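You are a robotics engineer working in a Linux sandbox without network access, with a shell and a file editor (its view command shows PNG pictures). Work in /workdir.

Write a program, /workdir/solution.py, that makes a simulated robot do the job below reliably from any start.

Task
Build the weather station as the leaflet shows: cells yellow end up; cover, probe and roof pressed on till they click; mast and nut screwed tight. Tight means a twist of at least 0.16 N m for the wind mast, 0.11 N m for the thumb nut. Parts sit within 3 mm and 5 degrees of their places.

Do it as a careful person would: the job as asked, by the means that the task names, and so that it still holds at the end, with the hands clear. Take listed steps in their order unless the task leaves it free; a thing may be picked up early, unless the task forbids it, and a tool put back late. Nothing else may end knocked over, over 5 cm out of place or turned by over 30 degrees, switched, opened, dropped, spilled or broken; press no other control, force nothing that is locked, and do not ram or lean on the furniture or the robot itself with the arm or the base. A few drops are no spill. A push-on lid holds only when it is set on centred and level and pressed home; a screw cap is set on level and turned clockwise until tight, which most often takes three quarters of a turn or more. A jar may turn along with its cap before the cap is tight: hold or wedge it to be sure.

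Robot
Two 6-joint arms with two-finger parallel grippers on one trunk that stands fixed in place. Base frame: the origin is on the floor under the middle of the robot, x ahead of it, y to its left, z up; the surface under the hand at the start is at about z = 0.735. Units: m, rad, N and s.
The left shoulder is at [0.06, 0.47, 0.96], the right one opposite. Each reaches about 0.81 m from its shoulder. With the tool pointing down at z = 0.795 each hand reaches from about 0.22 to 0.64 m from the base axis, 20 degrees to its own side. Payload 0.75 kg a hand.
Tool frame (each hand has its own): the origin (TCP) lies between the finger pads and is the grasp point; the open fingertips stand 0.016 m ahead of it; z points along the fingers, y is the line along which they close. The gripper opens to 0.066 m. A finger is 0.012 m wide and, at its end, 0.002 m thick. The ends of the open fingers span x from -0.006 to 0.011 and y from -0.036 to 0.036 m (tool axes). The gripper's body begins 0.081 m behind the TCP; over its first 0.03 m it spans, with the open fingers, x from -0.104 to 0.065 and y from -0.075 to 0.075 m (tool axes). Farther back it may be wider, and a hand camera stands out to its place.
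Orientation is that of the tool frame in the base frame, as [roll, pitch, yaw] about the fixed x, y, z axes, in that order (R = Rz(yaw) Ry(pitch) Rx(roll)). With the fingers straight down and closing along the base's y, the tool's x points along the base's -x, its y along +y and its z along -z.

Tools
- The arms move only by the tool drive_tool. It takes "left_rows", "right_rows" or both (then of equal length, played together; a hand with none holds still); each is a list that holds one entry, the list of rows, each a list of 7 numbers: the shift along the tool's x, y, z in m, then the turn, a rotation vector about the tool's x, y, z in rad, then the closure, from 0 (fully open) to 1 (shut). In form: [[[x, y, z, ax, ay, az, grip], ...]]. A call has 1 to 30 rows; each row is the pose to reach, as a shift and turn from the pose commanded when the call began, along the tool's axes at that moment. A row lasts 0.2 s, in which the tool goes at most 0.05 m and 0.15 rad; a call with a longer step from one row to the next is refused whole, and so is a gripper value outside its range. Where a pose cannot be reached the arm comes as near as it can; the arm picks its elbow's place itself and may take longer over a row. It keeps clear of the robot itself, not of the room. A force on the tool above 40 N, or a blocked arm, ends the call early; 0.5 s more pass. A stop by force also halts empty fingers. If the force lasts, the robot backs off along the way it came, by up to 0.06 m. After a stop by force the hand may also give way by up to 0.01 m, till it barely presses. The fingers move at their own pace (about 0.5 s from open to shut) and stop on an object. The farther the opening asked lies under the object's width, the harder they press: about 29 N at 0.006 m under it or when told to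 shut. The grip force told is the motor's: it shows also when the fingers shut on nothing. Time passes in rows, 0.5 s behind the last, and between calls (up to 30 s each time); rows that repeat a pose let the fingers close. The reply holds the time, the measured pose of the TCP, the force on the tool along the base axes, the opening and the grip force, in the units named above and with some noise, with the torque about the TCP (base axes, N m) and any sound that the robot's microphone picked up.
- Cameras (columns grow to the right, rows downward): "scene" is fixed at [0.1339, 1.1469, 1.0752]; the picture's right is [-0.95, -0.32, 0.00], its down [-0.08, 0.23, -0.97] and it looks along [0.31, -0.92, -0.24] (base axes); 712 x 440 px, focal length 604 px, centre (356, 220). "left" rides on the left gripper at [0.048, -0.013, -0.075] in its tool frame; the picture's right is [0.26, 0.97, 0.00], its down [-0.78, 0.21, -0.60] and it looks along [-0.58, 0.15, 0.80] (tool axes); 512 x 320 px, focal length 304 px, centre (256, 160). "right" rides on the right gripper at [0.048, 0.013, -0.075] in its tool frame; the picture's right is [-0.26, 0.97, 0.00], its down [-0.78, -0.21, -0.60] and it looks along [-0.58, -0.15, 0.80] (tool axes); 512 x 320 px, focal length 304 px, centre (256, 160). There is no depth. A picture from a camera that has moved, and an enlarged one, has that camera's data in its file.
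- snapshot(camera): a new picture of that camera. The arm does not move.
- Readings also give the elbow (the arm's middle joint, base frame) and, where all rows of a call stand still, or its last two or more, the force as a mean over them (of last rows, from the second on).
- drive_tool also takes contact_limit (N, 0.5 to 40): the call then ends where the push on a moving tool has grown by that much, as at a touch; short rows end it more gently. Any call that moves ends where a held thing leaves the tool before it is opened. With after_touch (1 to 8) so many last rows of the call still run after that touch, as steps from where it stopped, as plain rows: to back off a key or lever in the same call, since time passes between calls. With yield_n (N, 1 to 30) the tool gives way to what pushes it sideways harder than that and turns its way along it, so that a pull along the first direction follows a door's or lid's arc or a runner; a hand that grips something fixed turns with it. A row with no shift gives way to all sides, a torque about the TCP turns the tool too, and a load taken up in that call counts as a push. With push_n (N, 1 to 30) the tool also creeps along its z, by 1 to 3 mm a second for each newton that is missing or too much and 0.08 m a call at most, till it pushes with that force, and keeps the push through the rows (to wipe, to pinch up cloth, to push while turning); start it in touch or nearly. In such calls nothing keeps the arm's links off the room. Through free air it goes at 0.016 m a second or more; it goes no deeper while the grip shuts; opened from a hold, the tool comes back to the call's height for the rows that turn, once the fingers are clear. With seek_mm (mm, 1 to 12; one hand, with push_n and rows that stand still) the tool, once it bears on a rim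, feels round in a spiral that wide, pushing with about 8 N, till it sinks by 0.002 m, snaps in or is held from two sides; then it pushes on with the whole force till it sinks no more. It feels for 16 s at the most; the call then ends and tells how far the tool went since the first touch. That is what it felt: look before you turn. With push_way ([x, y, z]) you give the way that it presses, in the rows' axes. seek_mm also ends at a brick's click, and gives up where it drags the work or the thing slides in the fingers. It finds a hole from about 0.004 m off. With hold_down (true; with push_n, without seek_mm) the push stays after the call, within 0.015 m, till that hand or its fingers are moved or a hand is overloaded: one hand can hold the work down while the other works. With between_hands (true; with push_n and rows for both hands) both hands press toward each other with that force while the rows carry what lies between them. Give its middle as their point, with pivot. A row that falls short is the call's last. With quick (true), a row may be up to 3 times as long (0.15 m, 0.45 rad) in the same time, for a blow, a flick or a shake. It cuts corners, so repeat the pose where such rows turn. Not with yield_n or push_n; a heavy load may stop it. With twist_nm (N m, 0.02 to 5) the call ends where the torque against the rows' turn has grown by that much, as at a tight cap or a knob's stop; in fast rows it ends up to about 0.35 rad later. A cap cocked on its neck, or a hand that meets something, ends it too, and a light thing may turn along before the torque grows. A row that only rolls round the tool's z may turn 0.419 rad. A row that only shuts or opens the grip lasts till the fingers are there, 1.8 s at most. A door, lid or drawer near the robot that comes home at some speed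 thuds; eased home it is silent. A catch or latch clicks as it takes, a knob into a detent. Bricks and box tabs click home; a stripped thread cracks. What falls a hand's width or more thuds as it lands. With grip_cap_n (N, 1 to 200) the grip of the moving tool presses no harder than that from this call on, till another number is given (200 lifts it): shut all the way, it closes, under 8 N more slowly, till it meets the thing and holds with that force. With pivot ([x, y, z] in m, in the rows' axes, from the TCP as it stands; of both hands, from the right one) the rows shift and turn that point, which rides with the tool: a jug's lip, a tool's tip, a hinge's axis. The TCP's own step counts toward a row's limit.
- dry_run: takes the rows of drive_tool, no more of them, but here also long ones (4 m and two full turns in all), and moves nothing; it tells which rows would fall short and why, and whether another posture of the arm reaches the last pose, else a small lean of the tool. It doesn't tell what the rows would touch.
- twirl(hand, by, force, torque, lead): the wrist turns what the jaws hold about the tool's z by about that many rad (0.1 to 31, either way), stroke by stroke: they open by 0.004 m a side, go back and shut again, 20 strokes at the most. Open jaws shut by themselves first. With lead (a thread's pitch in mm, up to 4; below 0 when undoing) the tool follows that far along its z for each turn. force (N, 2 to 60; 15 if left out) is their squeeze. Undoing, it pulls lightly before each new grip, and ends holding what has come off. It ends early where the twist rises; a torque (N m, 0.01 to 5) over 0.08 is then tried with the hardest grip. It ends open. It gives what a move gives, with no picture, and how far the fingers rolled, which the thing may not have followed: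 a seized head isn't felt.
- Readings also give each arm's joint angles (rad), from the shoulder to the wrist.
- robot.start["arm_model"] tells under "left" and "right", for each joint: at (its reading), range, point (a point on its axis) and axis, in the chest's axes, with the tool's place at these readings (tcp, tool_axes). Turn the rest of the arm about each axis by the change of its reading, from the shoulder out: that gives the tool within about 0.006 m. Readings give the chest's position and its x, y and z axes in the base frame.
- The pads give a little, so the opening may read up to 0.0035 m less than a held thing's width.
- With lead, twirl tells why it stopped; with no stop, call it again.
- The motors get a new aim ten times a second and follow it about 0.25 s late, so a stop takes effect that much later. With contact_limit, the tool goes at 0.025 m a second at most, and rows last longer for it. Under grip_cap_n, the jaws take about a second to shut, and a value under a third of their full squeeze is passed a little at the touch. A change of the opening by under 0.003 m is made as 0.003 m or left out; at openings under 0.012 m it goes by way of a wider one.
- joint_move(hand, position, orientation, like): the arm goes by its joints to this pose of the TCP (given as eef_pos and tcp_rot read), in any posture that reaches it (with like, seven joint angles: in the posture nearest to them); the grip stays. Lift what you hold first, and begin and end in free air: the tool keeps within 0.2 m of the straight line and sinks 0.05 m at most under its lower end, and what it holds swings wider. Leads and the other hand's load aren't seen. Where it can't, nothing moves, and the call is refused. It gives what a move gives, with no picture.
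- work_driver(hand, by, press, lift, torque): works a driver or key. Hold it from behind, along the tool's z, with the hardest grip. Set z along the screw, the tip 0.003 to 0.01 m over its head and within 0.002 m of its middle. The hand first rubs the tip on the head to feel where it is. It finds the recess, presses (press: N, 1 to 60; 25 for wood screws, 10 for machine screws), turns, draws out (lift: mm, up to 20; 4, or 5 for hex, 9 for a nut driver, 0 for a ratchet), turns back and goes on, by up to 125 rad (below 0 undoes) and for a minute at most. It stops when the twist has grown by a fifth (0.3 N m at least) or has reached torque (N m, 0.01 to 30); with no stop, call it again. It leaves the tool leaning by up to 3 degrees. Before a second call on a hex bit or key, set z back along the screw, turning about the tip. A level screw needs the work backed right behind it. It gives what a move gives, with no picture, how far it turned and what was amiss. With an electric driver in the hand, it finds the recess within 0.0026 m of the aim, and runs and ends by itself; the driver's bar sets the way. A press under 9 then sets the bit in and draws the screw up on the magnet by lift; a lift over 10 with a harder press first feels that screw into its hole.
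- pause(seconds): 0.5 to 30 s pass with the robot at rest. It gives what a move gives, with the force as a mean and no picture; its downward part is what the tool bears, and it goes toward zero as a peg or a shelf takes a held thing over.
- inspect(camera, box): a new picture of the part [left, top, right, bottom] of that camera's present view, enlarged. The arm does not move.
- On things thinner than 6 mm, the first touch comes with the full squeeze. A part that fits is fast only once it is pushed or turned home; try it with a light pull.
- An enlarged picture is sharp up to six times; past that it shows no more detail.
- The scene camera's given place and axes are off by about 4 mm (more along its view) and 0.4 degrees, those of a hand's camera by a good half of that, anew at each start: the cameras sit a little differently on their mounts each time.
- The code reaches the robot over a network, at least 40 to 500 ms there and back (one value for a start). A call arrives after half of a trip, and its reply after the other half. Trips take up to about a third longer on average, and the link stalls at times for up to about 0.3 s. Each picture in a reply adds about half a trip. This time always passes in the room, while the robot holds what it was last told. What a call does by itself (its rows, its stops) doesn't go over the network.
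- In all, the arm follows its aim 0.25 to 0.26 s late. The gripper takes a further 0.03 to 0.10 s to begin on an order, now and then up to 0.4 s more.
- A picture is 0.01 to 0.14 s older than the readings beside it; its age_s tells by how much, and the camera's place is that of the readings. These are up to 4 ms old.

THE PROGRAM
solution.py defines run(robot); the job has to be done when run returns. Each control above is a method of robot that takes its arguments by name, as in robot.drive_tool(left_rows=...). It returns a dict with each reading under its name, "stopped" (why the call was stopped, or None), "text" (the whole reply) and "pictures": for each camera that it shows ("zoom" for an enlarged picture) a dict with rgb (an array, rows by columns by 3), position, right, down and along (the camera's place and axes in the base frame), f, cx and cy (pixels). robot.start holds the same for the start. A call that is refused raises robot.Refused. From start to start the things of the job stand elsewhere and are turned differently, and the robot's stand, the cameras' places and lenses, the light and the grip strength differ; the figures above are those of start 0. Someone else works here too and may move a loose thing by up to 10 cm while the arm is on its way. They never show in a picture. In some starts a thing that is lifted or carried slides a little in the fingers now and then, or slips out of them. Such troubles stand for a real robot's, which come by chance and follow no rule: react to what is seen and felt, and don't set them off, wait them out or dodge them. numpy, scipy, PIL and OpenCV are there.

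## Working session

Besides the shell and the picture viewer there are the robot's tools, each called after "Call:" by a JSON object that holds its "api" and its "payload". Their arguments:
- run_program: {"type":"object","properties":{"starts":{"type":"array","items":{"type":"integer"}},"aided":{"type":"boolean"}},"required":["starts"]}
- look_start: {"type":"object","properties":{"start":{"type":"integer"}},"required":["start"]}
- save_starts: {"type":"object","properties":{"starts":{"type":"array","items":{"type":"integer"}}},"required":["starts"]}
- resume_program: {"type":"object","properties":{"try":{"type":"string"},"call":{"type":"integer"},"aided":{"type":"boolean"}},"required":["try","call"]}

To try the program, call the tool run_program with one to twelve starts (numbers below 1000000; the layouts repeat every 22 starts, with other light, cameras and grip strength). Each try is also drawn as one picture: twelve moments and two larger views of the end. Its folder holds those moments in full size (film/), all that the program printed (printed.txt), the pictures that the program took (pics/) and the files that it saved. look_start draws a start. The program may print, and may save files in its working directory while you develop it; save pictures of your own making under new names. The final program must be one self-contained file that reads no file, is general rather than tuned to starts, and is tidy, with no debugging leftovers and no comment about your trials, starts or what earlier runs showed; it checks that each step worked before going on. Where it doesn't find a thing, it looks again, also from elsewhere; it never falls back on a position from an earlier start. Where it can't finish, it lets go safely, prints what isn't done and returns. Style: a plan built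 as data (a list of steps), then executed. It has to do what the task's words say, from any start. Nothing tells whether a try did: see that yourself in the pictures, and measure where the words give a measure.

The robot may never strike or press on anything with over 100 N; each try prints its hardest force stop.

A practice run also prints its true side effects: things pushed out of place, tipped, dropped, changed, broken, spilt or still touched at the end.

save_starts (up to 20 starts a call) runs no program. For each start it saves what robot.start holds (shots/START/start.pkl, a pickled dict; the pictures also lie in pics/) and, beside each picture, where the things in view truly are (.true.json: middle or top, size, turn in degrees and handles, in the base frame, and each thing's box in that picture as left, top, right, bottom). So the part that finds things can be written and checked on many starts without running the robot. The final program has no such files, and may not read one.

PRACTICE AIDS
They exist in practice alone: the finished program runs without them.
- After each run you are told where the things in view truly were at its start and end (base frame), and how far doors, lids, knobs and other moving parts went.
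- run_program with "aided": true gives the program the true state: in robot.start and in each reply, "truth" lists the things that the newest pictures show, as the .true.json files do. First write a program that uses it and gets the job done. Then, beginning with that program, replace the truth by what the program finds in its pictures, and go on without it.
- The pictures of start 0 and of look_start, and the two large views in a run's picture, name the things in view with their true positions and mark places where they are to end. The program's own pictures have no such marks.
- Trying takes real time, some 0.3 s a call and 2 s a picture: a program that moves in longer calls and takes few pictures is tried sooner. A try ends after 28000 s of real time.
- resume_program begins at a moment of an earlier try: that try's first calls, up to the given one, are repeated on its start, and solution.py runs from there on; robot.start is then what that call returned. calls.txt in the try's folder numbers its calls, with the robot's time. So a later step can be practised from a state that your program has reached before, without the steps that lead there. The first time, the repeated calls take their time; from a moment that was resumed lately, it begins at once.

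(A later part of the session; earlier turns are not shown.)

View /workdir/pics/a.png

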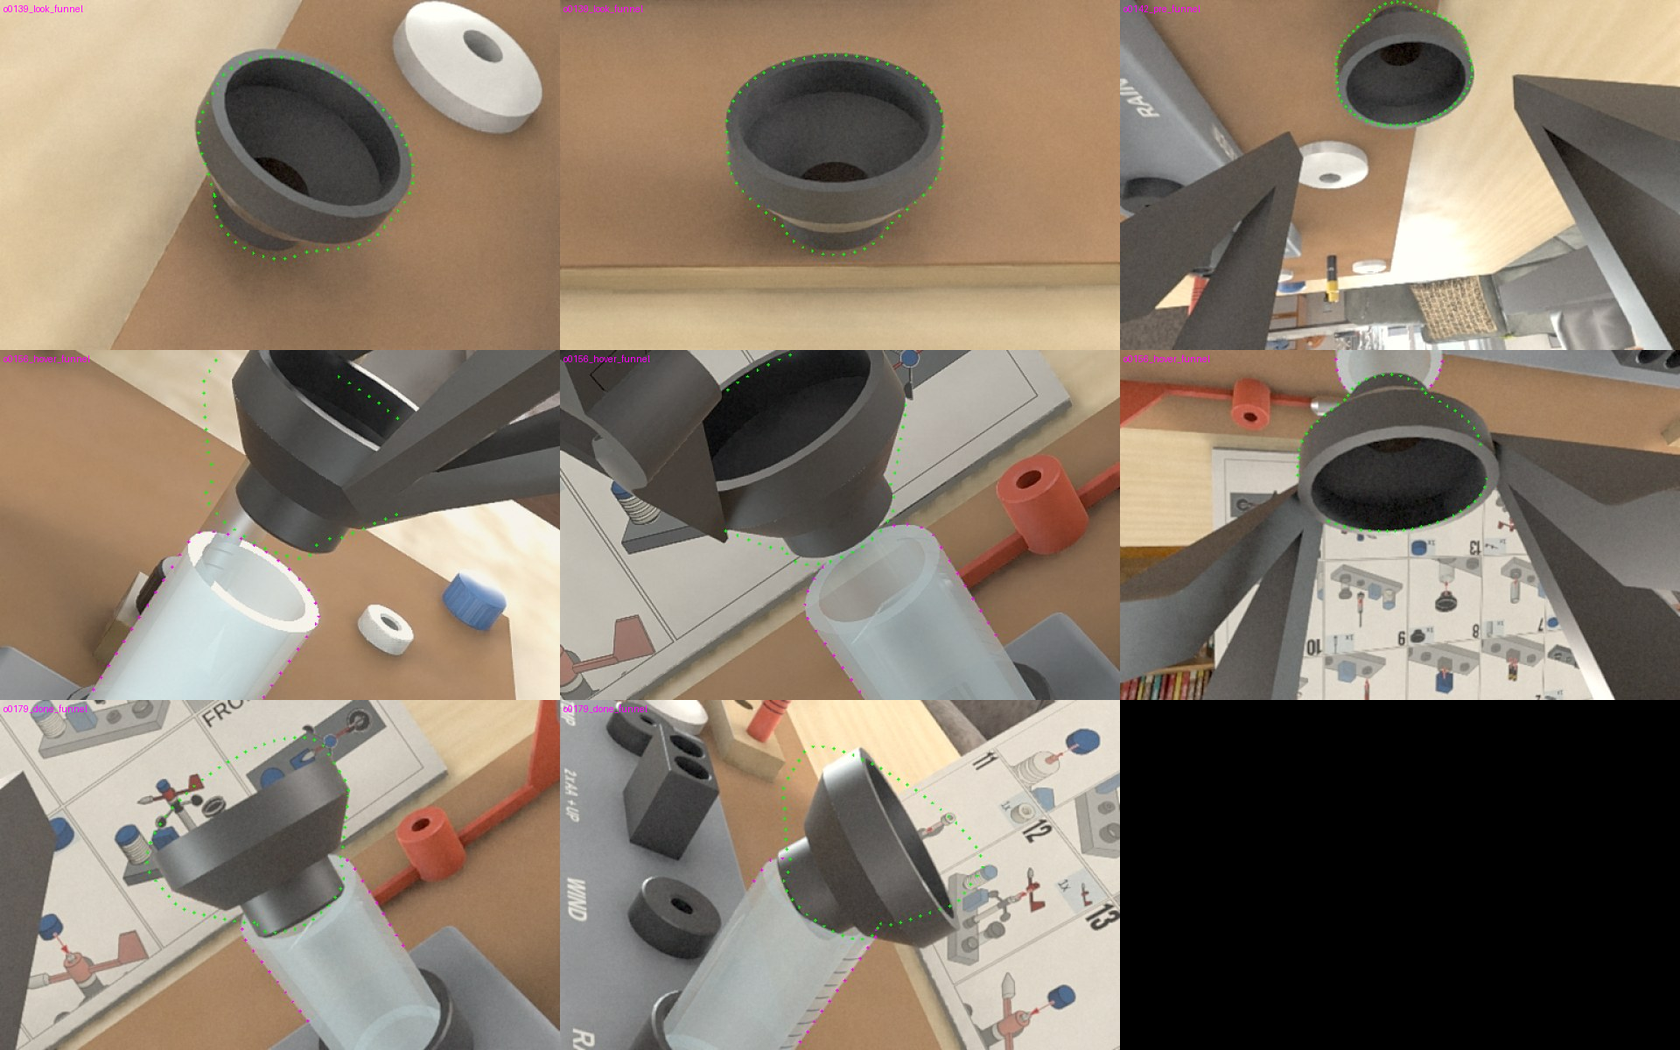

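```bash
cd /workdir && wc -l src/*.py && ls dev runs | head -120
```

```text
   175 src/a_base.py
   174 src/b_shapes.py
   266 src/c_fit.py
   133 src/d_calib.py
   299 src/e_search.py
   255 src/f_arm.py
   101 src/g_room.py
   248 src/h_grasp.py
   206 src/i_bench.py
    42 src/j_plan.py
   497 src/k_build.py
  2396 total
dev:
build.py
cal.py
col.py
crop.py
dbg.py
dbg2.py
det.py
dist.py
e1.py
e10.py
e11.py
e12.py
e2.py
e3.py
e4.py
e5.py
e6.py
e7.py
e8.py
e9.py
f0.pkl
f1.pkl
f11.pkl
f14.pkl
f16.pkl
f18.pkl
f2.pkl
f7.pkl
fbak
fing.py
fit1.py
found.py
fr.py
fr2.py
grip.py
harness.py
kin.py
lib.py
lib0.py
lint.py
log.py
mot.py
ortho.py
own.py
p1.py
p2.pkl
p2.py
p3.py
plan.py
plan2.py
plot.py
room1.py
room2.py
sfm.py
shapefit.py
sheet.py
show.py
src_029
src_037
src_039
src_040
src_040pre
sub.py
sweep.py
t_a.py
t_cal.py
t_e.py
t_e2.py
t_e3.py
t_exp.py
t_full.py
t_parts.py
t_r.py
t_stock.py
t_twist.py
tr13.pkl
tr16.pkl
tr2.pkl
tr7.pkl
v0.pkl
v1.pkl
v11.pkl
v14.pkl
v16.pkl
v18.pkl
v2.pkl
v7.pkl
whole.py
why.py
why2.py
why3.py
why4.py
x_common.py

runs:
002_start0
003_start0
004_start0
004_start1
005_start0
006_start0
007_start1
008_start0
008_start11
008_start14
008_start16
008_start18
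008_start2
008_start7
009_start1
009_start7
010_start1
011_start1
012_start1
013_start1
013_start3
014_start3
015_start3
016_start3
```

```bash
cd /workdir && cat src/a_base.py src/b_shapes.py
```

```text
"""Builds the weather station of the leaflet with two arms.

The hands first survey the table; the same pictures calibrate both arms.  Every
part is a small solid model that is fitted to the pictures, whether it lies on
the table, sits in a hand or is already in place.  PLAN lists the steps.

Poses are 4x4 matrices in the calibrated base frame; units are m, rad, N and s.
"""
import collections
import copy
import functools
import itertools
import math
from dataclasses import dataclass

import cv2
import numpy as np
from scipy import ndimage
from scipy.spatial import ConvexHull, cKDTree
from scipy.spatial.transform import Rotation

MM = 0.001
DEG = math.pi / 180
UP = np.array([0.0, 0.0, 1.0])
HANDS = ("left", "right")


class Trouble(Exception):
    """A step did not work out; the message says why."""


# ------------------------------------------------------------------ geometry

def rot_x(a):
    c, s = math.cos(a), math.sin(a)
    return np.array([[1, 0, 0], [0, c, -s], [0, s, c]])


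def rot_y(a):
    c, s = math.cos(a), math.sin(a)
    return np.array([[c, 0, s], [0, 1, 0], [-s, 0, c]])


def rot_z(a):
    c, s = math.cos(a), math.sin(a)
    return np.array([[c, -s, 0], [s, c, 0], [0, 0, 1]])


def rot(vector):
    return cv2.Rodrigues(np.asarray(vector, float))[0]


def rotvec(matrix):
    return Rotation.from_matrix(matrix).as_rotvec()


def pose(position=(0, 0, 0), rotation=None):
    T = np.eye(4)
    T[:3, 3] = position
    if rotation is not None:
        T[:3, :3] = rotation
    return T


def inv(T):
    return pose(-T[:3, :3].T @ T[:3, 3], T[:3, :3].T)


def apply(T, points):
    return np.asarray(points) @ T[:3, :3].T + T[:3, 3]


def shifted(T, shift):
    T = T.copy()
    T[..., :3, 3] += shift
    return T


def turned(T, vector, about):
    """T turned by a rotation vector about a point."""
    R = rot(vector)
    return pose(about + R @ (T[:3, 3] - about), R @ T[:3, :3])


def between(A, B, share):
    turn = rotvec(B[:3, :3] @ A[:3, :3].T)
    return pose(A[:3, 3] + share * (B[:3, 3] - A[:3, 3]), rot(share * turn) @ A[:3, :3])


def difference(A, B):
    """The shift and the turn that lead from pose A to pose B."""
    return np.r_[B[:3, 3] - A[:3, 3], rotvec(B[:3, :3] @ A[:3, :3].T)]


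def norm(v):
    return float(np.linalg.norm(v))


def unit(v):
    return np.asarray(v, float) / max(norm(v), 1e-12)


def swing(a, b):
    """The shortest rotation vector that takes direction a to direction b."""
    axis = np.cross(a, b)
    if norm(axis) < 1e-9:
        axis = np.cross(a, [0.6, 0.8, 0.0]) if np.dot(a, b) < 0 else axis
    return unit(axis) * math.atan2(norm(np.cross(a, b)), np.dot(a, b))


def heading(v):
    return math.atan2(v[1], v[0])


def lean(T):
    """The angle between a pose's z axis and the vertical."""
    return math.acos(np.clip(T[2, 2], -1, 1))


def pointing(azimuth, tilt=0.0, roll=0.0):
    """Tool axes: fingers down, then tipped by `tilt` toward `azimuth`."""
    return rot_z(azimuth) @ rot_y(math.pi - tilt) @ rot_z(roll)


def skew(v):
    S = np.zeros(v.shape[:-1] + (3, 3))
    S[..., 0, 1], S[..., 0, 2], S[..., 1, 2] = -v[..., 2], v[..., 1], -v[..., 0]
    return S - np.swapaxes(S, -1, -2)


# ---------------------------------------------------------------- kinematics

PEDESTAL, UPPER_ARM, FOREARM, WRIST, ELBOW_OFFSET = 0.127, 0.30594, 0.3, 0.1997, 0.1974
# The part of each joint's range that is used; it keeps off the singular postures.
JOINT_LOW = np.array([-2.4, -1.2, 0.30, -2.3, 0.20, -2.95])
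JOINT_HIGH = np.array([2.4, 1.19, 2.7, 2.3, 2.12, 2.95])
FULL_OPENING = 0.066


def arm_points(shoulder, q):
    """Elbow, wrist centre and forearm axes at joint angles q."""
    A, upper, fore = rot_z(q[0]), q[1] + ELBOW_OFFSET, q[1] + q[2]
    elbow = shoulder + UPPER_ARM * A @ [math.sin(upper), 0, math.cos(upper)]
    wrist = elbow + FOREARM * A @ [math.sin(fore), 0, math.cos(fore)]
    return elbow, wrist, A @ rot_y(fore)


def forward(shoulder, q):
    _, wrist, R = arm_points(shoulder, q)
    R = R @ rot_z(q[3]) @ rot_y(q[4]) @ rot_z(q[5])
    return pose(wrist + WRIST * R[:, 2], R)


def inverse(shoulder, T):
    """Elbow-up joint angles for one pose or an array of them; beyond its reach the arm comes out straight."""
    x, y, z = np.moveaxis(T[..., :3, 3] - WRIST * T[..., :3, 2] - shoulder, -1, 0)
    out, base = np.hypot(x, y), np.arctan2(y, x)
    span = np.hypot(out, z)
    upper = np.arctan2(out, z) - np.arccos(np.minimum((UPPER_ARM ** 2 + span ** 2 - FOREARM ** 2) / (2 * UPPER_ARM * span), 1))
    fore = np.arctan2(out - UPPER_ARM * np.sin(upper), z - UPPER_ARM * np.cos(upper))
    (cb, cf), (sb, sf), (ex, ey, ez) = np.cos([base, fore]), np.sin([base, fore]), np.moveaxis(T[..., :3, :3], (-2, -1), (0, 1))
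    ahead = cb * ex + sb * ey
    u, v, w = cf * ahead[2] - sf * ez[2], cb * ey[2] - sb * ex[2], sf * ahead + cf * ez
    return np.stack([base, upper - ELBOW_OFFSET, fore - upper + ELBOW_OFFSET,
                     np.arctan2(v, u), np.arctan2(np.hypot(u, v), w[2]), np.arctan2(w[1], -w[0])], -1)


def joint_margin(q):
    return np.minimum(q - JOINT_LOW, JOINT_HIGH - q).min(-1)


def camera_pose(picture):
    axes = np.array([picture["right"], picture["down"], picture["along"]], float).T
    u, _, vt = np.linalg.svd(axes)
    return pose(picture["position"], u @ vt)


# -------------------------------------------------------------------- shapes

class Piece:
    """A convex solid, or (with `facing`) a flat mark seen from that side only."""

    def __init__(self, points, colour, facing=None):
        self.points, self.colour, self.facing = np.asarray(points, float), colour, facing
        self.middle = (self.points.min(0) + self.points.max(0)) / 2
        self.radius = np.linalg.norm(self.points - self.middle, axis=1).max()
        if facing is None:
            self.hull = ConvexHull(self.points)
            self.planes = np.unique(np.round(self.hull.equations, 6), axis=0)

    def entry(self, origin, rays):
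        """How far along each ray the solid begins; infinite where the ray misses it."""
        slope = rays @ self.planes[:, :3].T
        slope[np.abs(slope) < 1e-12] = 1e-12
        depth = -(self.planes[:, :3] @ origin + self.planes[:, 3]) / slope
        near, far = np.where(slope < 0, depth, 0).max(1), np.where(slope > 0, depth, np.inf).min(1)
        return np.where(near < far, near, np.inf)

    def distance(self, points):
        return (points @ self.planes[:, :3].T + self.planes[:, 3]).max(-1)

    def skin(self, spacing):
        """Points spread over the surface."""
        points = []
        for a, b, c in self.points[self.hull.simplices]:
            n, m = (math.ceil(norm(side) / spacing) + 1 for side in (b - a, c - a))
            u, v = np.meshgrid(np.linspace(0, 1, n), np.linspace(0, 1, m))
            inside = u + v <= 1 + 1e-9
            points.append(a + np.outer(u[inside], b - a) + np.outer(v[inside], c - a))
        points = np.vstack(points)
        return points[np.unique(np.round(points / spacing), axis=0, return_index=True)[1]]


def circle(radius, z, sides=40):
    a = np.linspace(0, 2 * math.pi, sides, endpoint=False)
    return np.c_[radius * np.cos(a), radius * np.sin(a), np.full(sides, z)]


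def lathe(colour, *profile, at=(0, 0, 0), axes=np.eye(3), sides=40):
    """A turned piece from (radius, height) pairs; all in mm."""
    return Piece((np.vstack([circle(r, z, sides) for r, z in profile]) @ axes.T + at) * MM, colour)


def block(colour, xs, ys, zs, axes=np.eye(3)):
    return Piece(np.array(list(itertools.product(xs, ys, zs))) @ axes.T * MM, colour)


def loft(colour, *layers):
    """A piece through rectangles, each given as (height, x range, y range) in mm."""
    return Piece(np.array([(x, y, z) for z, xs, ys in layers for x in xs for y in ys]) * MM, colour)


def rounded(colour, half_x, half_y, corner, *profile):
    """A box with round corners from (inset, height) pairs in mm."""
    rings = [circle(corner - inset, z, 16) @ rot_z(11.25 * DEG) for inset, z in profile]
    return Piece(np.vstack([c + np.sign(c) * [half_x - corner, half_y - corner, 0] for c in rings]) * MM, colour)


def hole(radius, z, at=(0, 0, 0), facing=1):
    return Piece((circle(radius, z, 24) + at) * MM, "shade", facing * UP)


class Shape:
    def __init__(self, *pieces):
        self.pieces = pieces
        self.solids = [p for p in pieces if p.facing is None]
        self.points = np.vstack([p.points for p in self.solids])
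        self.middle = (self.points.min(0) + self.points.max(0)) / 2
        self.radius = np.linalg.norm(self.points - self.middle, axis=1).max()
        self.height = self.points[:, 2].max()

    def skin(self):
        return np.vstack([p.skin(3 * MM if p.radius < 0.1 else p.radius / 25) for p in self.solids])

    def distance(self, points):
        """How far points lie outside the shape (rather too little); below zero inside."""
        return np.min([p.distance(points) for p in self.solids], 0)


def rotor_pieces():
    yield from (lathe("black", (10.8, 0), (10.8, 30)), hole(4.6, 30))
    cup = [(13.2 * math.cos(a), 13.2 * math.sin(a) - 1.2) for a in np.radians([0, 20, 40, 60, 78])]
    for A in (rot_z(k * 120 * DEG) for k in range(3)):
        yield block("black", (9, 39), (-1.7, 1.7), (12.1, 15.5), A)
        yield lathe("black", *cup, at=A @ [50.1, 0, 13.8], axes=A @ rot_x(90 * DEG), sides=20)


def vane_pieces():
    fin = ((-51.7, 0.7), (-51.7, 12.6), (-68.6, 39), (-88, 39), (-81.7, 0.7))
    return (lathe("red", (11, 0), (11, 22.7)), hole(4.6, 22.7),
            block("red", (-51.7, 43.1), (-2.2, 2.2), (2.2, 6.7)),
            lathe("steel", (2.2, 43.1), (4.8, 47.1), (4.8, 59.7), (0.5, 78),
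                  at=(0, 0, 4.5), axes=rot_y(90 * DEG), sides=16),
            Piece(np.array([(x, y, z) for x, z in fin for y in (-1, 1)]) * MM, "red"))


# The sockets' places along the base, in mm.
TEMP, HOLDER, WIND, RAIN, CELL_STEP = -110, -35, 35, 110, 9.27

# Each shape stands upright on its origin.
SHAPES = {
    "cell": Shape(lathe("black", (7, 0), (7, 35)), lathe("yellow", (7, 35), (7, 47.6))),
    "cover": Shape(rounded("blue", 23.3, 13.7, 3, (0, 0), (0, 53), (1.5, 55))),
    "probe": Shape(lathe("red", (6.8, 10), (6.8, 70), (5.3, 72)), lathe("steel", (2.8, 0), (2.8, 10), sides=20)),
    "louvre": Shape(lathe("white", (26, 0), (26, 8.1), (9, 13)), hole(7.5, 13)),
    "roof": Shape(lathe("blue", (26, 0), (26, 11), (20, 14.5), (11, 18), (2, 19))),
    "tube": Shape(lathe("grey", (17, 0), (17, 70))),
    "funnel": Shape(lathe("black", (13.5, 0), (13.5, 8.5)),
                    lathe("black", (17.7, 8.5), (17.7, 13), (26, 21.5), (26, 31))),
    "mast": Shape(lathe("black", (13.8, 10), (13.8, 26)), lathe("steel", (9, 26), (9, 98.3)),
                  lathe("steel", (3.9, 98.3), (3.9, 168), (2.7, 170)),
                  lathe("steel", (2.3, 0), (3, 0.8), (3, 10), sides=20)),
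    "rotor": Shape(*rotor_pieces()),
    "ring": Shape(lathe("white", (10.2, 0), (11, 0.8), (11, 7.2), (10.2, 8)), hole(4.3, 8)),
    "vane": Shape(*vane_pieces()),
    "nut": Shape(lathe("blue", (13, 0), (13, 13.2), (11, 16))),
    "base": Shape(rounded("grey", 150, 42.4, 4, (0, 0), (0, 24), (2, 26)),
                  lathe("black", (14.8, 26), (14.8, 37.5), at=(TEMP, 0, 0)), hole(3, 37.5, (TEMP, 0, 0)),
                  block("black", (HOLDER - 19.5, HOLDER + 19.5), (-10.3, 10.3), (26, 60)),
                  hole(7.25, 60, (HOLDER - CELL_STEP, 0, 0)), hole(7.25, 60, (HOLDER + CELL_STEP, 0, 0)),
                  lathe("black", (14.8, 26), (14.8, 37.5), at=(WIND, 0, 0)), hole(3.9, 37.5, (WIND, 0, 0)),
                  lathe("black", (21.4, 26), (21.4, 43.5), at=(RAIN, 0, 0))),
    # The mat and what belongs to it share one origin, under the base's middle.
    "mat": Shape(block("mat", (-430, 430), (-150, 150), (-9, 0))),
    "rack": Shape(block("wood", (-337, -193), (71, 109), (0, 19))),
    "stand": Shape(block("wood", (208, 242), (-17, 17), (0, 15))),
    "peg": Shape(lathe("wood", (3.5, 0), (3.5, 14), at=(176, 105, 0), sides=8)),
    "leaflet": Shape(loft("paper", (-9, (-235, 235), (168, 337)), (270, (-235, 235), (329, 337)))),
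}
MAT_THICKNESS = 9 * MM
# Parts that may stand in a holder on the mat: the holder, and the part's place there in mm.
HOMES = {"probe": ("rack", (-215, 90, 6)), "mast": ("stand", (225, 0, 5)), "vane": ("peg", (176, 105, 0))}
HOLDERS = [holder for holder, _ in HOMES.values()]

FINGER_TIP = ((16, (-1.1, 8.8), (0, 1.7)), (-44, (-21.8, 20.6), (5.4, 28.5)))
FINGER_ROOT = ((-41, (-20, 20), (5, 27)), (-48, (-22, 28), (5, 31)), (-56, (-24, 31), (5.5, 34)),
               (-66, (-24, 30), (6, 37)), (-82, (-22, 20), (7, 42)))
HAND_BODY = (block("black", (-20, 22), (-75, 75), (-112, -80)),
             block("black", (-35, 35), (-35, 35), (-235, -105)),
             loft("black", (-85, (-104, -60), (-23, 23)), (-140, (-112, -20), (-23, 23))),
             loft("black", (-70, (40, 66), (-30, 30)), (-100, (20, 66), (-30, 30))))
LIMB = Shape(block("black", (-36, 36), (-36, 36), (-30, 330)))


def fingers(colour, width, *lofts):
    """Both fingers' pieces at an opening in mm."""
    return [loft(colour, *[(z, xs, [side * (y + width / 2) for y in ys]) for z, xs, ys in layers])
            for layers in lofts for side in (1, -1)]


@functools.cache
def hand_shape(width):
    """The gripper in its tool frame at an opening in whole mm."""
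    return Shape(*fingers("black", width, FINGER_TIP, FINGER_ROOT), *HAND_BODY)


class Thing:
    """A shape at a pose T."""

    def __init__(self, kind, T, shape=None):
        self.kind, self.T, self.shape = kind, T, shape or SHAPES[kind]

    @property
    def middle(self):
        return apply(self.T, self.shape.middle)

    def at(self, T):
        return Thing(self.kind, T, self.shape)
```

```bash
cd /workdir && cat src/c_fit.py src/d_calib.py
```

```text
# ------------------------------------------------------- pictures and fitting

FIXED = 1e-6        # the spread of what a fit is to leave as it is


def sigmoid(x):
    return 0.5 + 0.5 * np.tanh(0.5 * x)


def likeness(rgb, colour):
    """How much balanced pixels look like a colour of the kit, from 0 to 1."""
    r, g, b = np.moveaxis(np.log(rgb + 6.0), -1, 0)
    light, warm = np.log(rgb.mean(-1) + 6.0), r - b
    if colour == "blue":
        return sigmoid((-warm - 0.35) / 0.09)
    if colour == "red":
        return sigmoid((r - g - 0.60) / 0.07)
    if colour == "yellow":
        return sigmoid((g - b - 0.58) / 0.07) * sigmoid((0.42 - (r - g)) / 0.05)
    if colour == "mat":
        return sigmoid((r - g - 0.23) / 0.02) * sigmoid((0.5 - (r - g)) / 0.04) * sigmoid((warm - 0.5) / 0.05)
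    if colour == "black":
        return sigmoid((math.log(68) - light) / 0.16) * sigmoid((0.5 - warm) / 0.1)
    if colour == "shade":
        return np.full(light.shape, 0.6)
    plain = sigmoid((0.21 - warm) / 0.05) * sigmoid((warm + 0.4) / 0.06)
    if colour == "white":
        return plain * sigmoid((light - math.log(115)) / 0.2)
    return plain * sigmoid((light - math.log(66)) / 0.16)


def contrast_cues(rgb, colour):
    """Measures that fall by about 1 where a part of this colour gives way to its background."""
    r, g, b = np.moveaxis(np.log(rgb + 6.0), -1, 0)
    light, warm = np.log(rgb.mean(-1) + 6.0), r - b
    return np.array({"blue": [-warm / 0.3], "red": [(r - g) / 0.25], "yellow": [(g - b) / 0.25],
                     "black": [-(light + 0.6 * warm) / 0.5], "shade": [-light / 0.25],
                     "white": [-abs(warm) / 0.15, light / 0.4], "grey": [-abs(warm) / 0.2, light / 0.7],
                     "mat": [(r - g) / 0.12, -light / 0.4]}[colour])


class View:
    """A picture with its camera's pose, and the mask of what no hand hides."""

    def __init__(self, rgb, f, centre, T, arm=None, q=None):
        self.rgb, self.f, self.centre, self.T = np.asarray(rgb), f, np.asarray(centre, float), T
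        self.arm, self.q = arm, q
        self.size = np.array(self.rgb.shape[1::-1])
        self.free = np.ones(self.rgb.shape[:2], bool)
        self.gain = np.ones(3, np.float32)

    @property
    def eye(self):
        return self.T[:3, 3]

    def project(self, points):
        local = (np.asarray(points) - self.T[:3, 3]) @ self.T[:3, :3]
        return local[..., :2] / np.maximum(local[..., 2:], 0.004) * self.f + self.centre

    def rays(self, pixels):
        return np.c_[(pixels - self.centre) / self.f, np.ones(len(pixels))] @ self.T[:3, :3].T

    def depth(self, points):
        return (np.asarray(points) - self.T[:3, 3]) @ self.T[:3, 2]

    def may_show(self, thing):
        depth = self.depth(thing.middle)
        return depth > 0.03 and (np.abs(self.project(thing.middle) - self.size / 2)
                                 < self.size / 2 + 1.3 * thing.shape.radius * self.f / depth).all()

    def shows(self, pixels):
        """Whether pixels lie in the picture, clear of the hands."""
        inside = ((pixels >= 1) & (pixels < self.size - 1)).all(-1)
        u, v = np.moveaxis(np.clip(pixels, 0, self.size - 1).astype(int), -1, 0)
        return inside & self.free[v, u]

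    def colours(self, pixels):
        """The balanced colours at a two-dimensional array of pixels."""
        return cv2.remap(self.rgb, (pixels - 0.5).astype(np.float32), None, cv2.INTER_LINEAR,
                         borderMode=cv2.BORDER_REPLICATE) * self.gain

    def cover(self, point_sets, grow=0):
        """The mask of the pixels that these convex point sets cover."""
        mask = np.zeros(self.free.shape, np.uint8)
        for points in point_sets:
            if self.depth(points).max() > 0.01:
                corners = np.clip(self.project(points) - 0.5, -30000, 30000) * 16
                cv2.fillConvexPoly(mask, cv2.convexHull(corners.astype(np.int32)), 1, shift=4)
        if grow:
            return cv2.distanceTransform(1 - mask, cv2.DIST_L2, 3) <= grow
        return mask > 0


def in_line(eye, thing, others):
    """The (piece, pose) pairs of other things that show close to this thing, as seen from a point."""
    sight, found = thing.middle - eye, []

    def close(middle, radius):
        offset = middle - eye
        angle = math.acos(max(-1.0, min(1.0, unit(offset) @ unit(sight))))
        return angle < 1.1 * (radius / norm(offset) + thing.shape.radius / norm(sight))

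    def carries_camera(other):
        return other.kind == "hand" and other.shape.distance(apply(inv(other.T), eye)) < 12 * MM

    for other in others:
        if other is not thing and close(other.middle, other.shape.radius) and not carries_camera(other):
            found += [(p, other.T) for p in other.shape.solids if close(apply(other.T, p.middle), p.radius)]
    return found


def outline(view, thing, around, count=90):
    """Points on the thing's visible contours: places, outward normals, piece numbers."""
    eye, shape, found = view.eye, thing.shape, []
    spacing = np.clip(6 * shape.radius * view.f / view.depth(thing.middle) / count, 2, 14)
    for number, piece in enumerate(shape.pieces):
        points = apply(thing.T, piece.points)
        if piece.facing is not None and unit(eye - points[0]) @ thing.T[:3, :3] @ piece.facing < 0.3:
            continue
        pixels = view.project(points)
        first = cv2.convexHull(pixels.astype(np.float32), returnPoints=False)[:, 0]
        second = np.roll(first, -1)
        sides = pixels[second] - pixels[first]
        lengths = np.linalg.norm(sides, axis=1) + 1e-9
        ends = np.cumsum(lengths)
        along = np.arange(spacing / 2, ends[-1], spacing)
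        k = np.searchsorted(ends, along)
        share = (1 - (ends[k] - along) / lengths[k])[:, None]
        found.append(np.c_[points[first[k]] * (1 - share) + points[second[k]] * share,
                           sides[k][:, ::-1] * [1, -1] / lengths[k, None], np.full(len(k), number)])
    found = np.vstack(found)
    found = found[view.shows(view.project(found[:, :3]))]
    places, normals, numbers = found[:, :3], found[:, 3:5], found[:, 5].astype(int)
    colours = np.array([p.colour for p in shape.pieces])[numbers]
    depth = view.depth(places)
    rays = view.rays(view.project(places) + normals * np.maximum(1.0, 0.3 * MM * view.f / depth)[:, None])
    visible = np.ones(len(places), bool)
    for piece, T in [(p, thing.T) for p in shape.solids] + around:
        entry = piece.entry((eye - T[:3, 3]) @ T[:3, :3], rays @ T[:3, :3])
        visible &= (entry > depth - 1.5 * MM) & ~(np.isfinite(entry) & (colours == piece.colour))
    return places[visible], normals[visible], numbers[visible]


def edge_profiles(view, pixels, normals, colours, reach):
    """Samples along each normal: offsets in pixels, the picture's slope, and the strength of edges of that colour."""
    step, side = max(0.5, reach / 12), 4
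    count = math.ceil(reach / step) + side + 1
    offsets = np.arange(-count, count + 1) * step
    line = pixels[:, None] + offsets[None, :, None] * normals[:, None]
    across = normals[:, None, ::-1] * [1, -1] * step
    rgb = sum(view.colours(line + k * across) for k in (-1.5, 0, 1.5)) / 3
    level = np.sqrt(rgb + 8.0)
    level = np.concatenate([level, 1.5 * (level[..., :1] - level[..., 2:])], -1)
    slope = np.linalg.norm(ndimage.gaussian_filter1d(level, 1.0, axis=1, order=1), axis=2)
    fitting = np.full(slope.shape, 0.6)
    for colour in set(colours) - {"steel"}:
        smooth = ndimage.uniform_filter1d(rgb[colours == colour], 3, axis=1)
        cue, like = contrast_cues(smooth, colour), likeness(smooth, colour)
        drop = (np.roll(cue, side - 1, 2) - np.roll(cue, 1 - side, 2)).max(0).clip(0, 1)
        fitting[colours == colour] = drop * (0.35 + 0.65 * np.roll(like, side - 1, 1)) \
            * (1 - 0.7 * np.roll(like, 1 - side, 1))
    peak = (slope >= np.roll(slope, 1, 1)) & (slope >= np.roll(slope, -1, 1)) & (np.abs(offsets) <= reach)
    clear = ndimage.minimum_filter1d(view.shows(line), 2 * side - 1, axis=1)
    return offsets, slope, slope / (slope + 0.25) * fitting * peak * clear


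def find_edges(view, pixels, normals, colours, reach):
    """Searches along each normal for the edge of that colour: offsets in pixels, and weights."""
    offsets, slope, strength = edge_profiles(view, pixels, normals, colours, reach)
    best = np.argmax(strength * np.exp(-0.5 * (offsets / reach) ** 2), 1).clip(1, len(offsets) - 2)
    rows = np.arange(len(best))
    a, b, c = (slope[rows, best + k] for k in (-1, 0, 1))
    fine = np.clip(0.5 * (a - c) / np.minimum(a - 2 * b + c, -1e-6), -0.5, 0.5)
    weight = strength[rows, best]
    return offsets[best] + fine * (offsets[1] - offsets[0]), np.where(weight > 0.08, weight, 0.0)


def contours(view, thing, scene):
    """A thing's contour points in a picture: places, normals, colours, and the pixels to a metre there."""
    places, normals, numbers = outline(view, thing, in_line(view.eye, thing, scene))
    colours = np.array([p.colour for p in thing.shape.pieces])[numbers]
    return places, normals, colours, view.f / view.depth(thing.middle)


def rough_slip(view, things, scene, reach):
    """The shift of a whole picture, in metres, that lays these things' contours best on its edges."""
    steps = np.linspace(-reach, reach, 31)
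    slips = np.array([slip for slip in itertools.product(steps, steps) if norm(slip) <= reach])
    votes = np.ones(len(slips))
    for places, normals, colours, scale in (contours(view, thing, scene) for thing in things if view.may_show(thing)):
        if len(places) >= 4:
            offsets, _, strength = edge_profiles(view, view.project(places), normals, colours, reach * scale)
            strength = ndimage.gaussian_filter1d(strength, 0.8 * MM * scale / (offsets[1] - offsets[0]), axis=1)
            votes += sum(np.interp(slips @ normal * scale, offsets, row) for normal, row in zip(normals, strength))
    return slips[np.argmax(votes * (1 - 0.25 * (slips ** 2).sum(1) / reach ** 2))]


def belief(thing, shift=FIXED, turn=FIXED, axes=np.eye(3)):
    """A prior for fit(): the present pose, with its spread along and about the given axes."""
    frame = np.kron(np.eye(2), axes)
    spread = np.r_[np.broadcast_to(shift, 3), np.broadcast_to(turn, 3)]
    return thing.T.copy(), frame @ np.diag(spread ** -2.0) @ frame.T


def fit(beliefs, views, scene=(), reaches=(3, 2, 1.2, 0.8), wobble=0.4 * MM, riders=(), roam=0.0):
    """Moves things until their contours lie on the pictures' edges.

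    `beliefs` maps each thing to its prior, `reaches` are the search widths in mm,
    and each picture may shift as a whole by about `wobble`.  The `riders` move with
    the first thing and lend it their contours.  Returns, for each thing, the share
    of its contour points that found an edge, and their number.

    With `roam`, each picture's shift is first sought that far, and it keeps its shift afterwards.
    """
    things = list(beliefs)
    scene = things + [t for t in scene if t not in beliefs]
    members = list(enumerate(things)) + [(0, rider) for rider in riders]
    size, slips = 6 * len(things) + 2 * len(views), np.zeros((len(views), 2))
    if roam:
        slips += [rough_slip(view, things + list(riders), scene, roam) for view in views]
    for reach in np.array(reaches) * MM:
        terms = []
        for (i, thing), (j, view) in itertools.product(members, enumerate(views)):
            if not view.may_show(thing):
                continue
            places, normals, colours, scale = contours(view, thing, scene)
            if len(places) < 4:
                continue
            pixels, wide = view.project(places), max(reach * scale, 1.6)
            offsets, weights = find_edges(view, pixels + slips[j] * scale, normals, colours, wide)
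            back = np.c_[normals, -((pixels - view.centre) * normals).sum(1) / view.f] @ view.T[:3, :3].T
            back *= (view.f / view.depth(places))[:, None]
            J = np.zeros((len(places), size))
            J[:, 6 * i:6 * i + 6] = np.c_[back, np.cross(places - things[i].middle, back)]
            J[:, size - 2 * len(views) + 2 * j:][:, :2] = normals * scale
            noise = math.hypot(0.3, 0.08 * MM * scale) * math.sqrt(max(1.0, len(places) / 12))
            terms.append((i, J, offsets, weights / noise ** 2, max(0.25 * wide, 0.6), scale))
        H0, g0 = np.zeros((size, size)), np.zeros(size)
        for i, thing in enumerate(things):
            T, stiffness = beliefs[thing]
            centre = pose(thing.shape.middle)
            H0[6 * i:6 * i + 6, 6 * i:6 * i + 6] = stiffness
            g0[6 * i:6 * i + 6] = stiffness @ difference(thing.T @ centre, T @ centre)
        rest = np.arange(6 * len(things), size)
        H0[rest, rest], g0[rest] = wobble ** -2, -slips.ravel() * wobble ** -2
        step = np.zeros(size)
        for soft in (4, 2, 1, 1, 1):
            H, g = H0.copy(), g0.copy()
            for _, J, offsets, weights, width, _ in terms:
                w = weights / (1 + ((offsets - J @ step) / (soft * width)) ** 2) ** 2
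                H, g = H + J.T * w @ J, g + J.T * w @ offsets
            step = np.linalg.solve(H, g)
        for i, thing in members[::-1]:
            thing.T = shifted(turned(thing.T, step[6 * i + 3:6 * i + 6], things[i].middle), step[6 * i:6 * i + 3])
        slips += step[rest].reshape(-1, 2)
    for view, slip in zip(views, slips) if roam else ():
        view.T = view.T @ pose((*-slip, 0))
    support = {}
    for i, thing in enumerate(things):
        hits = [(weights > 0) & (np.abs(offsets - J @ step) < max(0.9, 0.45 * MM * scale))
                for k, J, offsets, weights, _, scale in terms if k == i]
        hits = np.concatenate(hits) if hits else np.zeros(1, bool)
        support[thing] = float(hits.mean()), int(hits.sum())
    return support


# --------------------------------------------------------------- calibration

def find_tracks(views):
    """Features that several views share, as lists of (view index, ray)."""
    sift, found = cv2.SIFT_create(nfeatures=700, contrastThreshold=0.025), []
    for view in views:
        grey = cv2.cvtColor(view.rgb, cv2.COLOR_RGB2GRAY)
        grey = cv2.resize(grey, None, fx=2, fy=2, interpolation=cv2.INTER_CUBIC)
        free = cv2.resize(view.free.astype(np.uint8), grey.shape[::-1])
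        keys, traits = sift.detectAndCompute(grey, cv2.erode(free, np.ones((13, 13))))
        pixels = (np.array([k.pt for k in keys]).reshape(-1, 2) + 0.25) / 2
        found.append(((pixels - view.centre) / view.f, traits))
    parent, matcher = {}, cv2.BFMatcher()

    def root(node):
        while parent.setdefault(node, node) != node:
            parent[node] = node = parent[parent[node]]
        return node

    for i, j in itertools.combinations(range(len(views)), 2):
        (rays_i, traits_i), (rays_j, traits_j) = found[i], found[j]
        if min(len(rays_i), len(rays_j)) < 15 or views[i].T[:3, 2] @ views[j].T[:3, 2] < 0.7:
            continue
        pairs = np.array([(a.queryIdx, a.trainIdx) for a, b in matcher.knnMatch(traits_i, traits_j, k=2)
                          if a.distance < 0.65 * b.distance])
        if len(pairs) < 12:
            continue
        _, good = cv2.findEssentialMat(rays_i[pairs[:, 0]], rays_j[pairs[:, 1]], np.eye(3),
                                       cv2.RANSAC, 0.995, 0.7 / views[i].f)
        if good is not None and good.sum() >= 10:
            for a, b in pairs[good.ravel() > 0]:
                parent[root((i, a))] = root((j, b))
    groups = {}
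    for node in list(parent):
        groups.setdefault(root(node), []).append(node)
    return [[(i, found[i][0][k]) for i, k in group] for group in groups.values()
            if 3 <= len(group) == len({i for i, _ in group})]


def triangulate(rays):
    """The point nearest to (origin, direction) rays."""
    A, b = np.eye(3) * 1e-9, np.zeros(3)
    for origin, direction in rays:
        M = np.eye(3) - np.outer(unit(direction), unit(direction))
        A, b = A + M, b + M @ origin
    return np.linalg.solve(A, b)


def seat_camera(arm, views):
    """Finds where the camera sits on its hand from the fingertips that all views show."""
    mean = View(np.mean([v.rgb for v in views], 0, np.float32), views[0].f, views[0].centre, arm.mount)
    ends = [p.points[p.points[:, 2] > 0] for p in fingers("shade", arm.width / MM, FINGER_TIP)]
    mean.free = mean.cover(ends, grow=60)
    tips = Thing("fingers", np.eye(4), Shape(*fingers("shade", arm.width / MM, FINGER_TIP)))
    support, _ = fit({tips: belief(tips, 4 * MM, 0.003)}, [mean], (), (7, 5, 3, 2, 1, 0.6), 1e-6)[tips]
    if support < 0.6:
        raise Trouble(f"the {arm.name} camera does not show its fingertips")
    arm.mount = inv(tips.T) @ arm.mount


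def calibrate(arms, views, tracks, levelling=None):
    """Bundle adjustment: finds each arm's errors, and moves the views to their true places.

    `levelling` is a motion of the whole scene after which the features' heights are right.
    """
    points = np.array([triangulate([(views[i].T[:3, 3], views[i].T[:3, :3] @ np.r_[ray, 1]) for i, ray in t])
                       for t in tracks]).reshape(-1, 3)
    keep = (points[:, 2] > 0.6) & (points[:, 2] < 1.1) & (np.abs(points[:, :2]).max(1) < 1.2)
    tracks, points = [t for t, k in zip(tracks, keep) if k], points[keep]
    if len(tracks) < 100:
        raise Trouble("the survey pictures share too few features to calibrate the arms")
    of_view = np.array([i for t in tracks for i, _ in t])
    of_point = np.array([j for j, t in enumerate(tracks) for _ in t])
    seen = np.array([ray for t in tracks for _, ray in t])
    n, m, f = len(views), len(tracks), views[0].f
    cameras = np.array([view.T for view in views])
    heights = None if levelling is None else apply(levelling, points)[:, 2]
    spread = np.r_[0.02, 0.02, 0.02, 0.06, 0.06, 0.1, [0.3 * MM] * 3, [0.005] * 3, [1.5 * MM] * 3, 0.012, 0.012]
    errors = np.array([arm.errors for arm in arms])
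    stiffness = np.r_[[0.3 * MM] * 3, [0.05 * DEG] * 3] ** -2.0
    size = 6 * n + errors.size

    for turn in range(0 if heights is None else 14, 24):
        R, offset = cameras[of_view, :3, :3], points[of_point] - cameras[of_view, :3, 3]
        local = np.einsum("nji,nj->ni", R, offset)
        miss = (local[:, :2] / local[:, 2:] - seen) * f
        weight = 1 / (1 + (miss ** 2).sum(1) / max(0.4, 12 * 0.78 ** turn) ** 2) / 0.5 ** 2
        lens = np.zeros((len(seen), 2, 3))
        lens[:, 0, 0] = lens[:, 1, 1] = f / local[:, 2]
        lens[:, :, 2] = -f * local[:, :2] / local[:, 2:] ** 2
        by_point = lens @ R.transpose(0, 2, 1)
        by_camera = np.concatenate([-by_point, by_point @ skew(offset)], 2)
        wp = by_point.transpose(0, 2, 1) * weight[:, None, None]
        wc = by_camera.transpose(0, 2, 1) * weight[:, None, None]
        Hp, gp, mixed = np.tile(100 * np.eye(3), (m, 1, 1)), np.zeros((m, 3)), np.zeros((n, m, 6, 3))
        np.add.at(Hp, of_point, wp @ by_point)
        np.add.at(gp, of_point, (wp @ miss[..., None])[..., 0])
        if heights is not None:
            firmness = 1 / ((2 * MM) ** 2 + (points[:, 2] - heights) ** 2)
            Hp[:, 2, 2] += firmness
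            gp[:, 2] += firmness * (points[:, 2] - heights)
        mixed[of_view, of_point] = wc @ by_point
        Hp = np.linalg.inv(Hp)
        reduced = (mixed @ Hp).transpose(0, 2, 1, 3).reshape(6 * n, -1)
        mixed = mixed.transpose(0, 2, 1, 3).reshape(6 * n, -1)
        H, g = np.zeros((size, size)), np.zeros(size)
        H[:6 * n, :6 * n], g[:6 * n] = -reduced @ mixed.T, -reduced @ gp.ravel()
        H[6 * n:, 6 * n:] = np.diag(np.tile(spread ** -2.0, len(arms)))
        g[6 * n:] = (errors / spread ** 2).ravel()
        for i, view in enumerate(views):
            own, mine, a = np.arange(6 * i, 6 * i + 6), of_view == i, arms.index(view.arm)
            H[np.ix_(own, own)] += (wc[mine] @ by_camera[mine]).sum(0)
            g[own] += (wc[mine] @ miss[mine][..., None]).sum(0).ravel()
            model = view.arm.camera_at(view.q, errors[a])
            slopes = [difference(model, view.arm.camera_at(view.q, errors[a] + d)) / 1e-4
                      for d in 1e-4 * np.eye(len(spread))]
            J = np.c_[np.eye(6), -np.array(slopes).T]
            both = np.r_[own, 6 * n + a * len(spread) + np.arange(len(spread))]
            H[np.ix_(both, both)] += J.T * stiffness @ J
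            g[both] += J.T * stiffness @ difference(model, cameras[i])
        step = -np.linalg.solve(H, g)
        points -= (Hp @ (gp + (mixed.T @ step[:6 * n]).reshape(m, 3))[..., None])[..., 0]
        errors += step[6 * n:].reshape(errors.shape)
        for T, d in zip(cameras, step[:6 * n].reshape(n, 6)):
            T[:] = pose(T[:3, 3] + d[:3], rot(d[3:]) @ T[:3, :3])
    if np.median(np.linalg.norm(miss, axis=1)) > 0.8:
        raise Trouble("the arms' calibration did not settle")
    for arm, error in zip(arms, errors):
        arm.adopt(error)
    for view, T in zip(views, cameras):
        view.T = T
```

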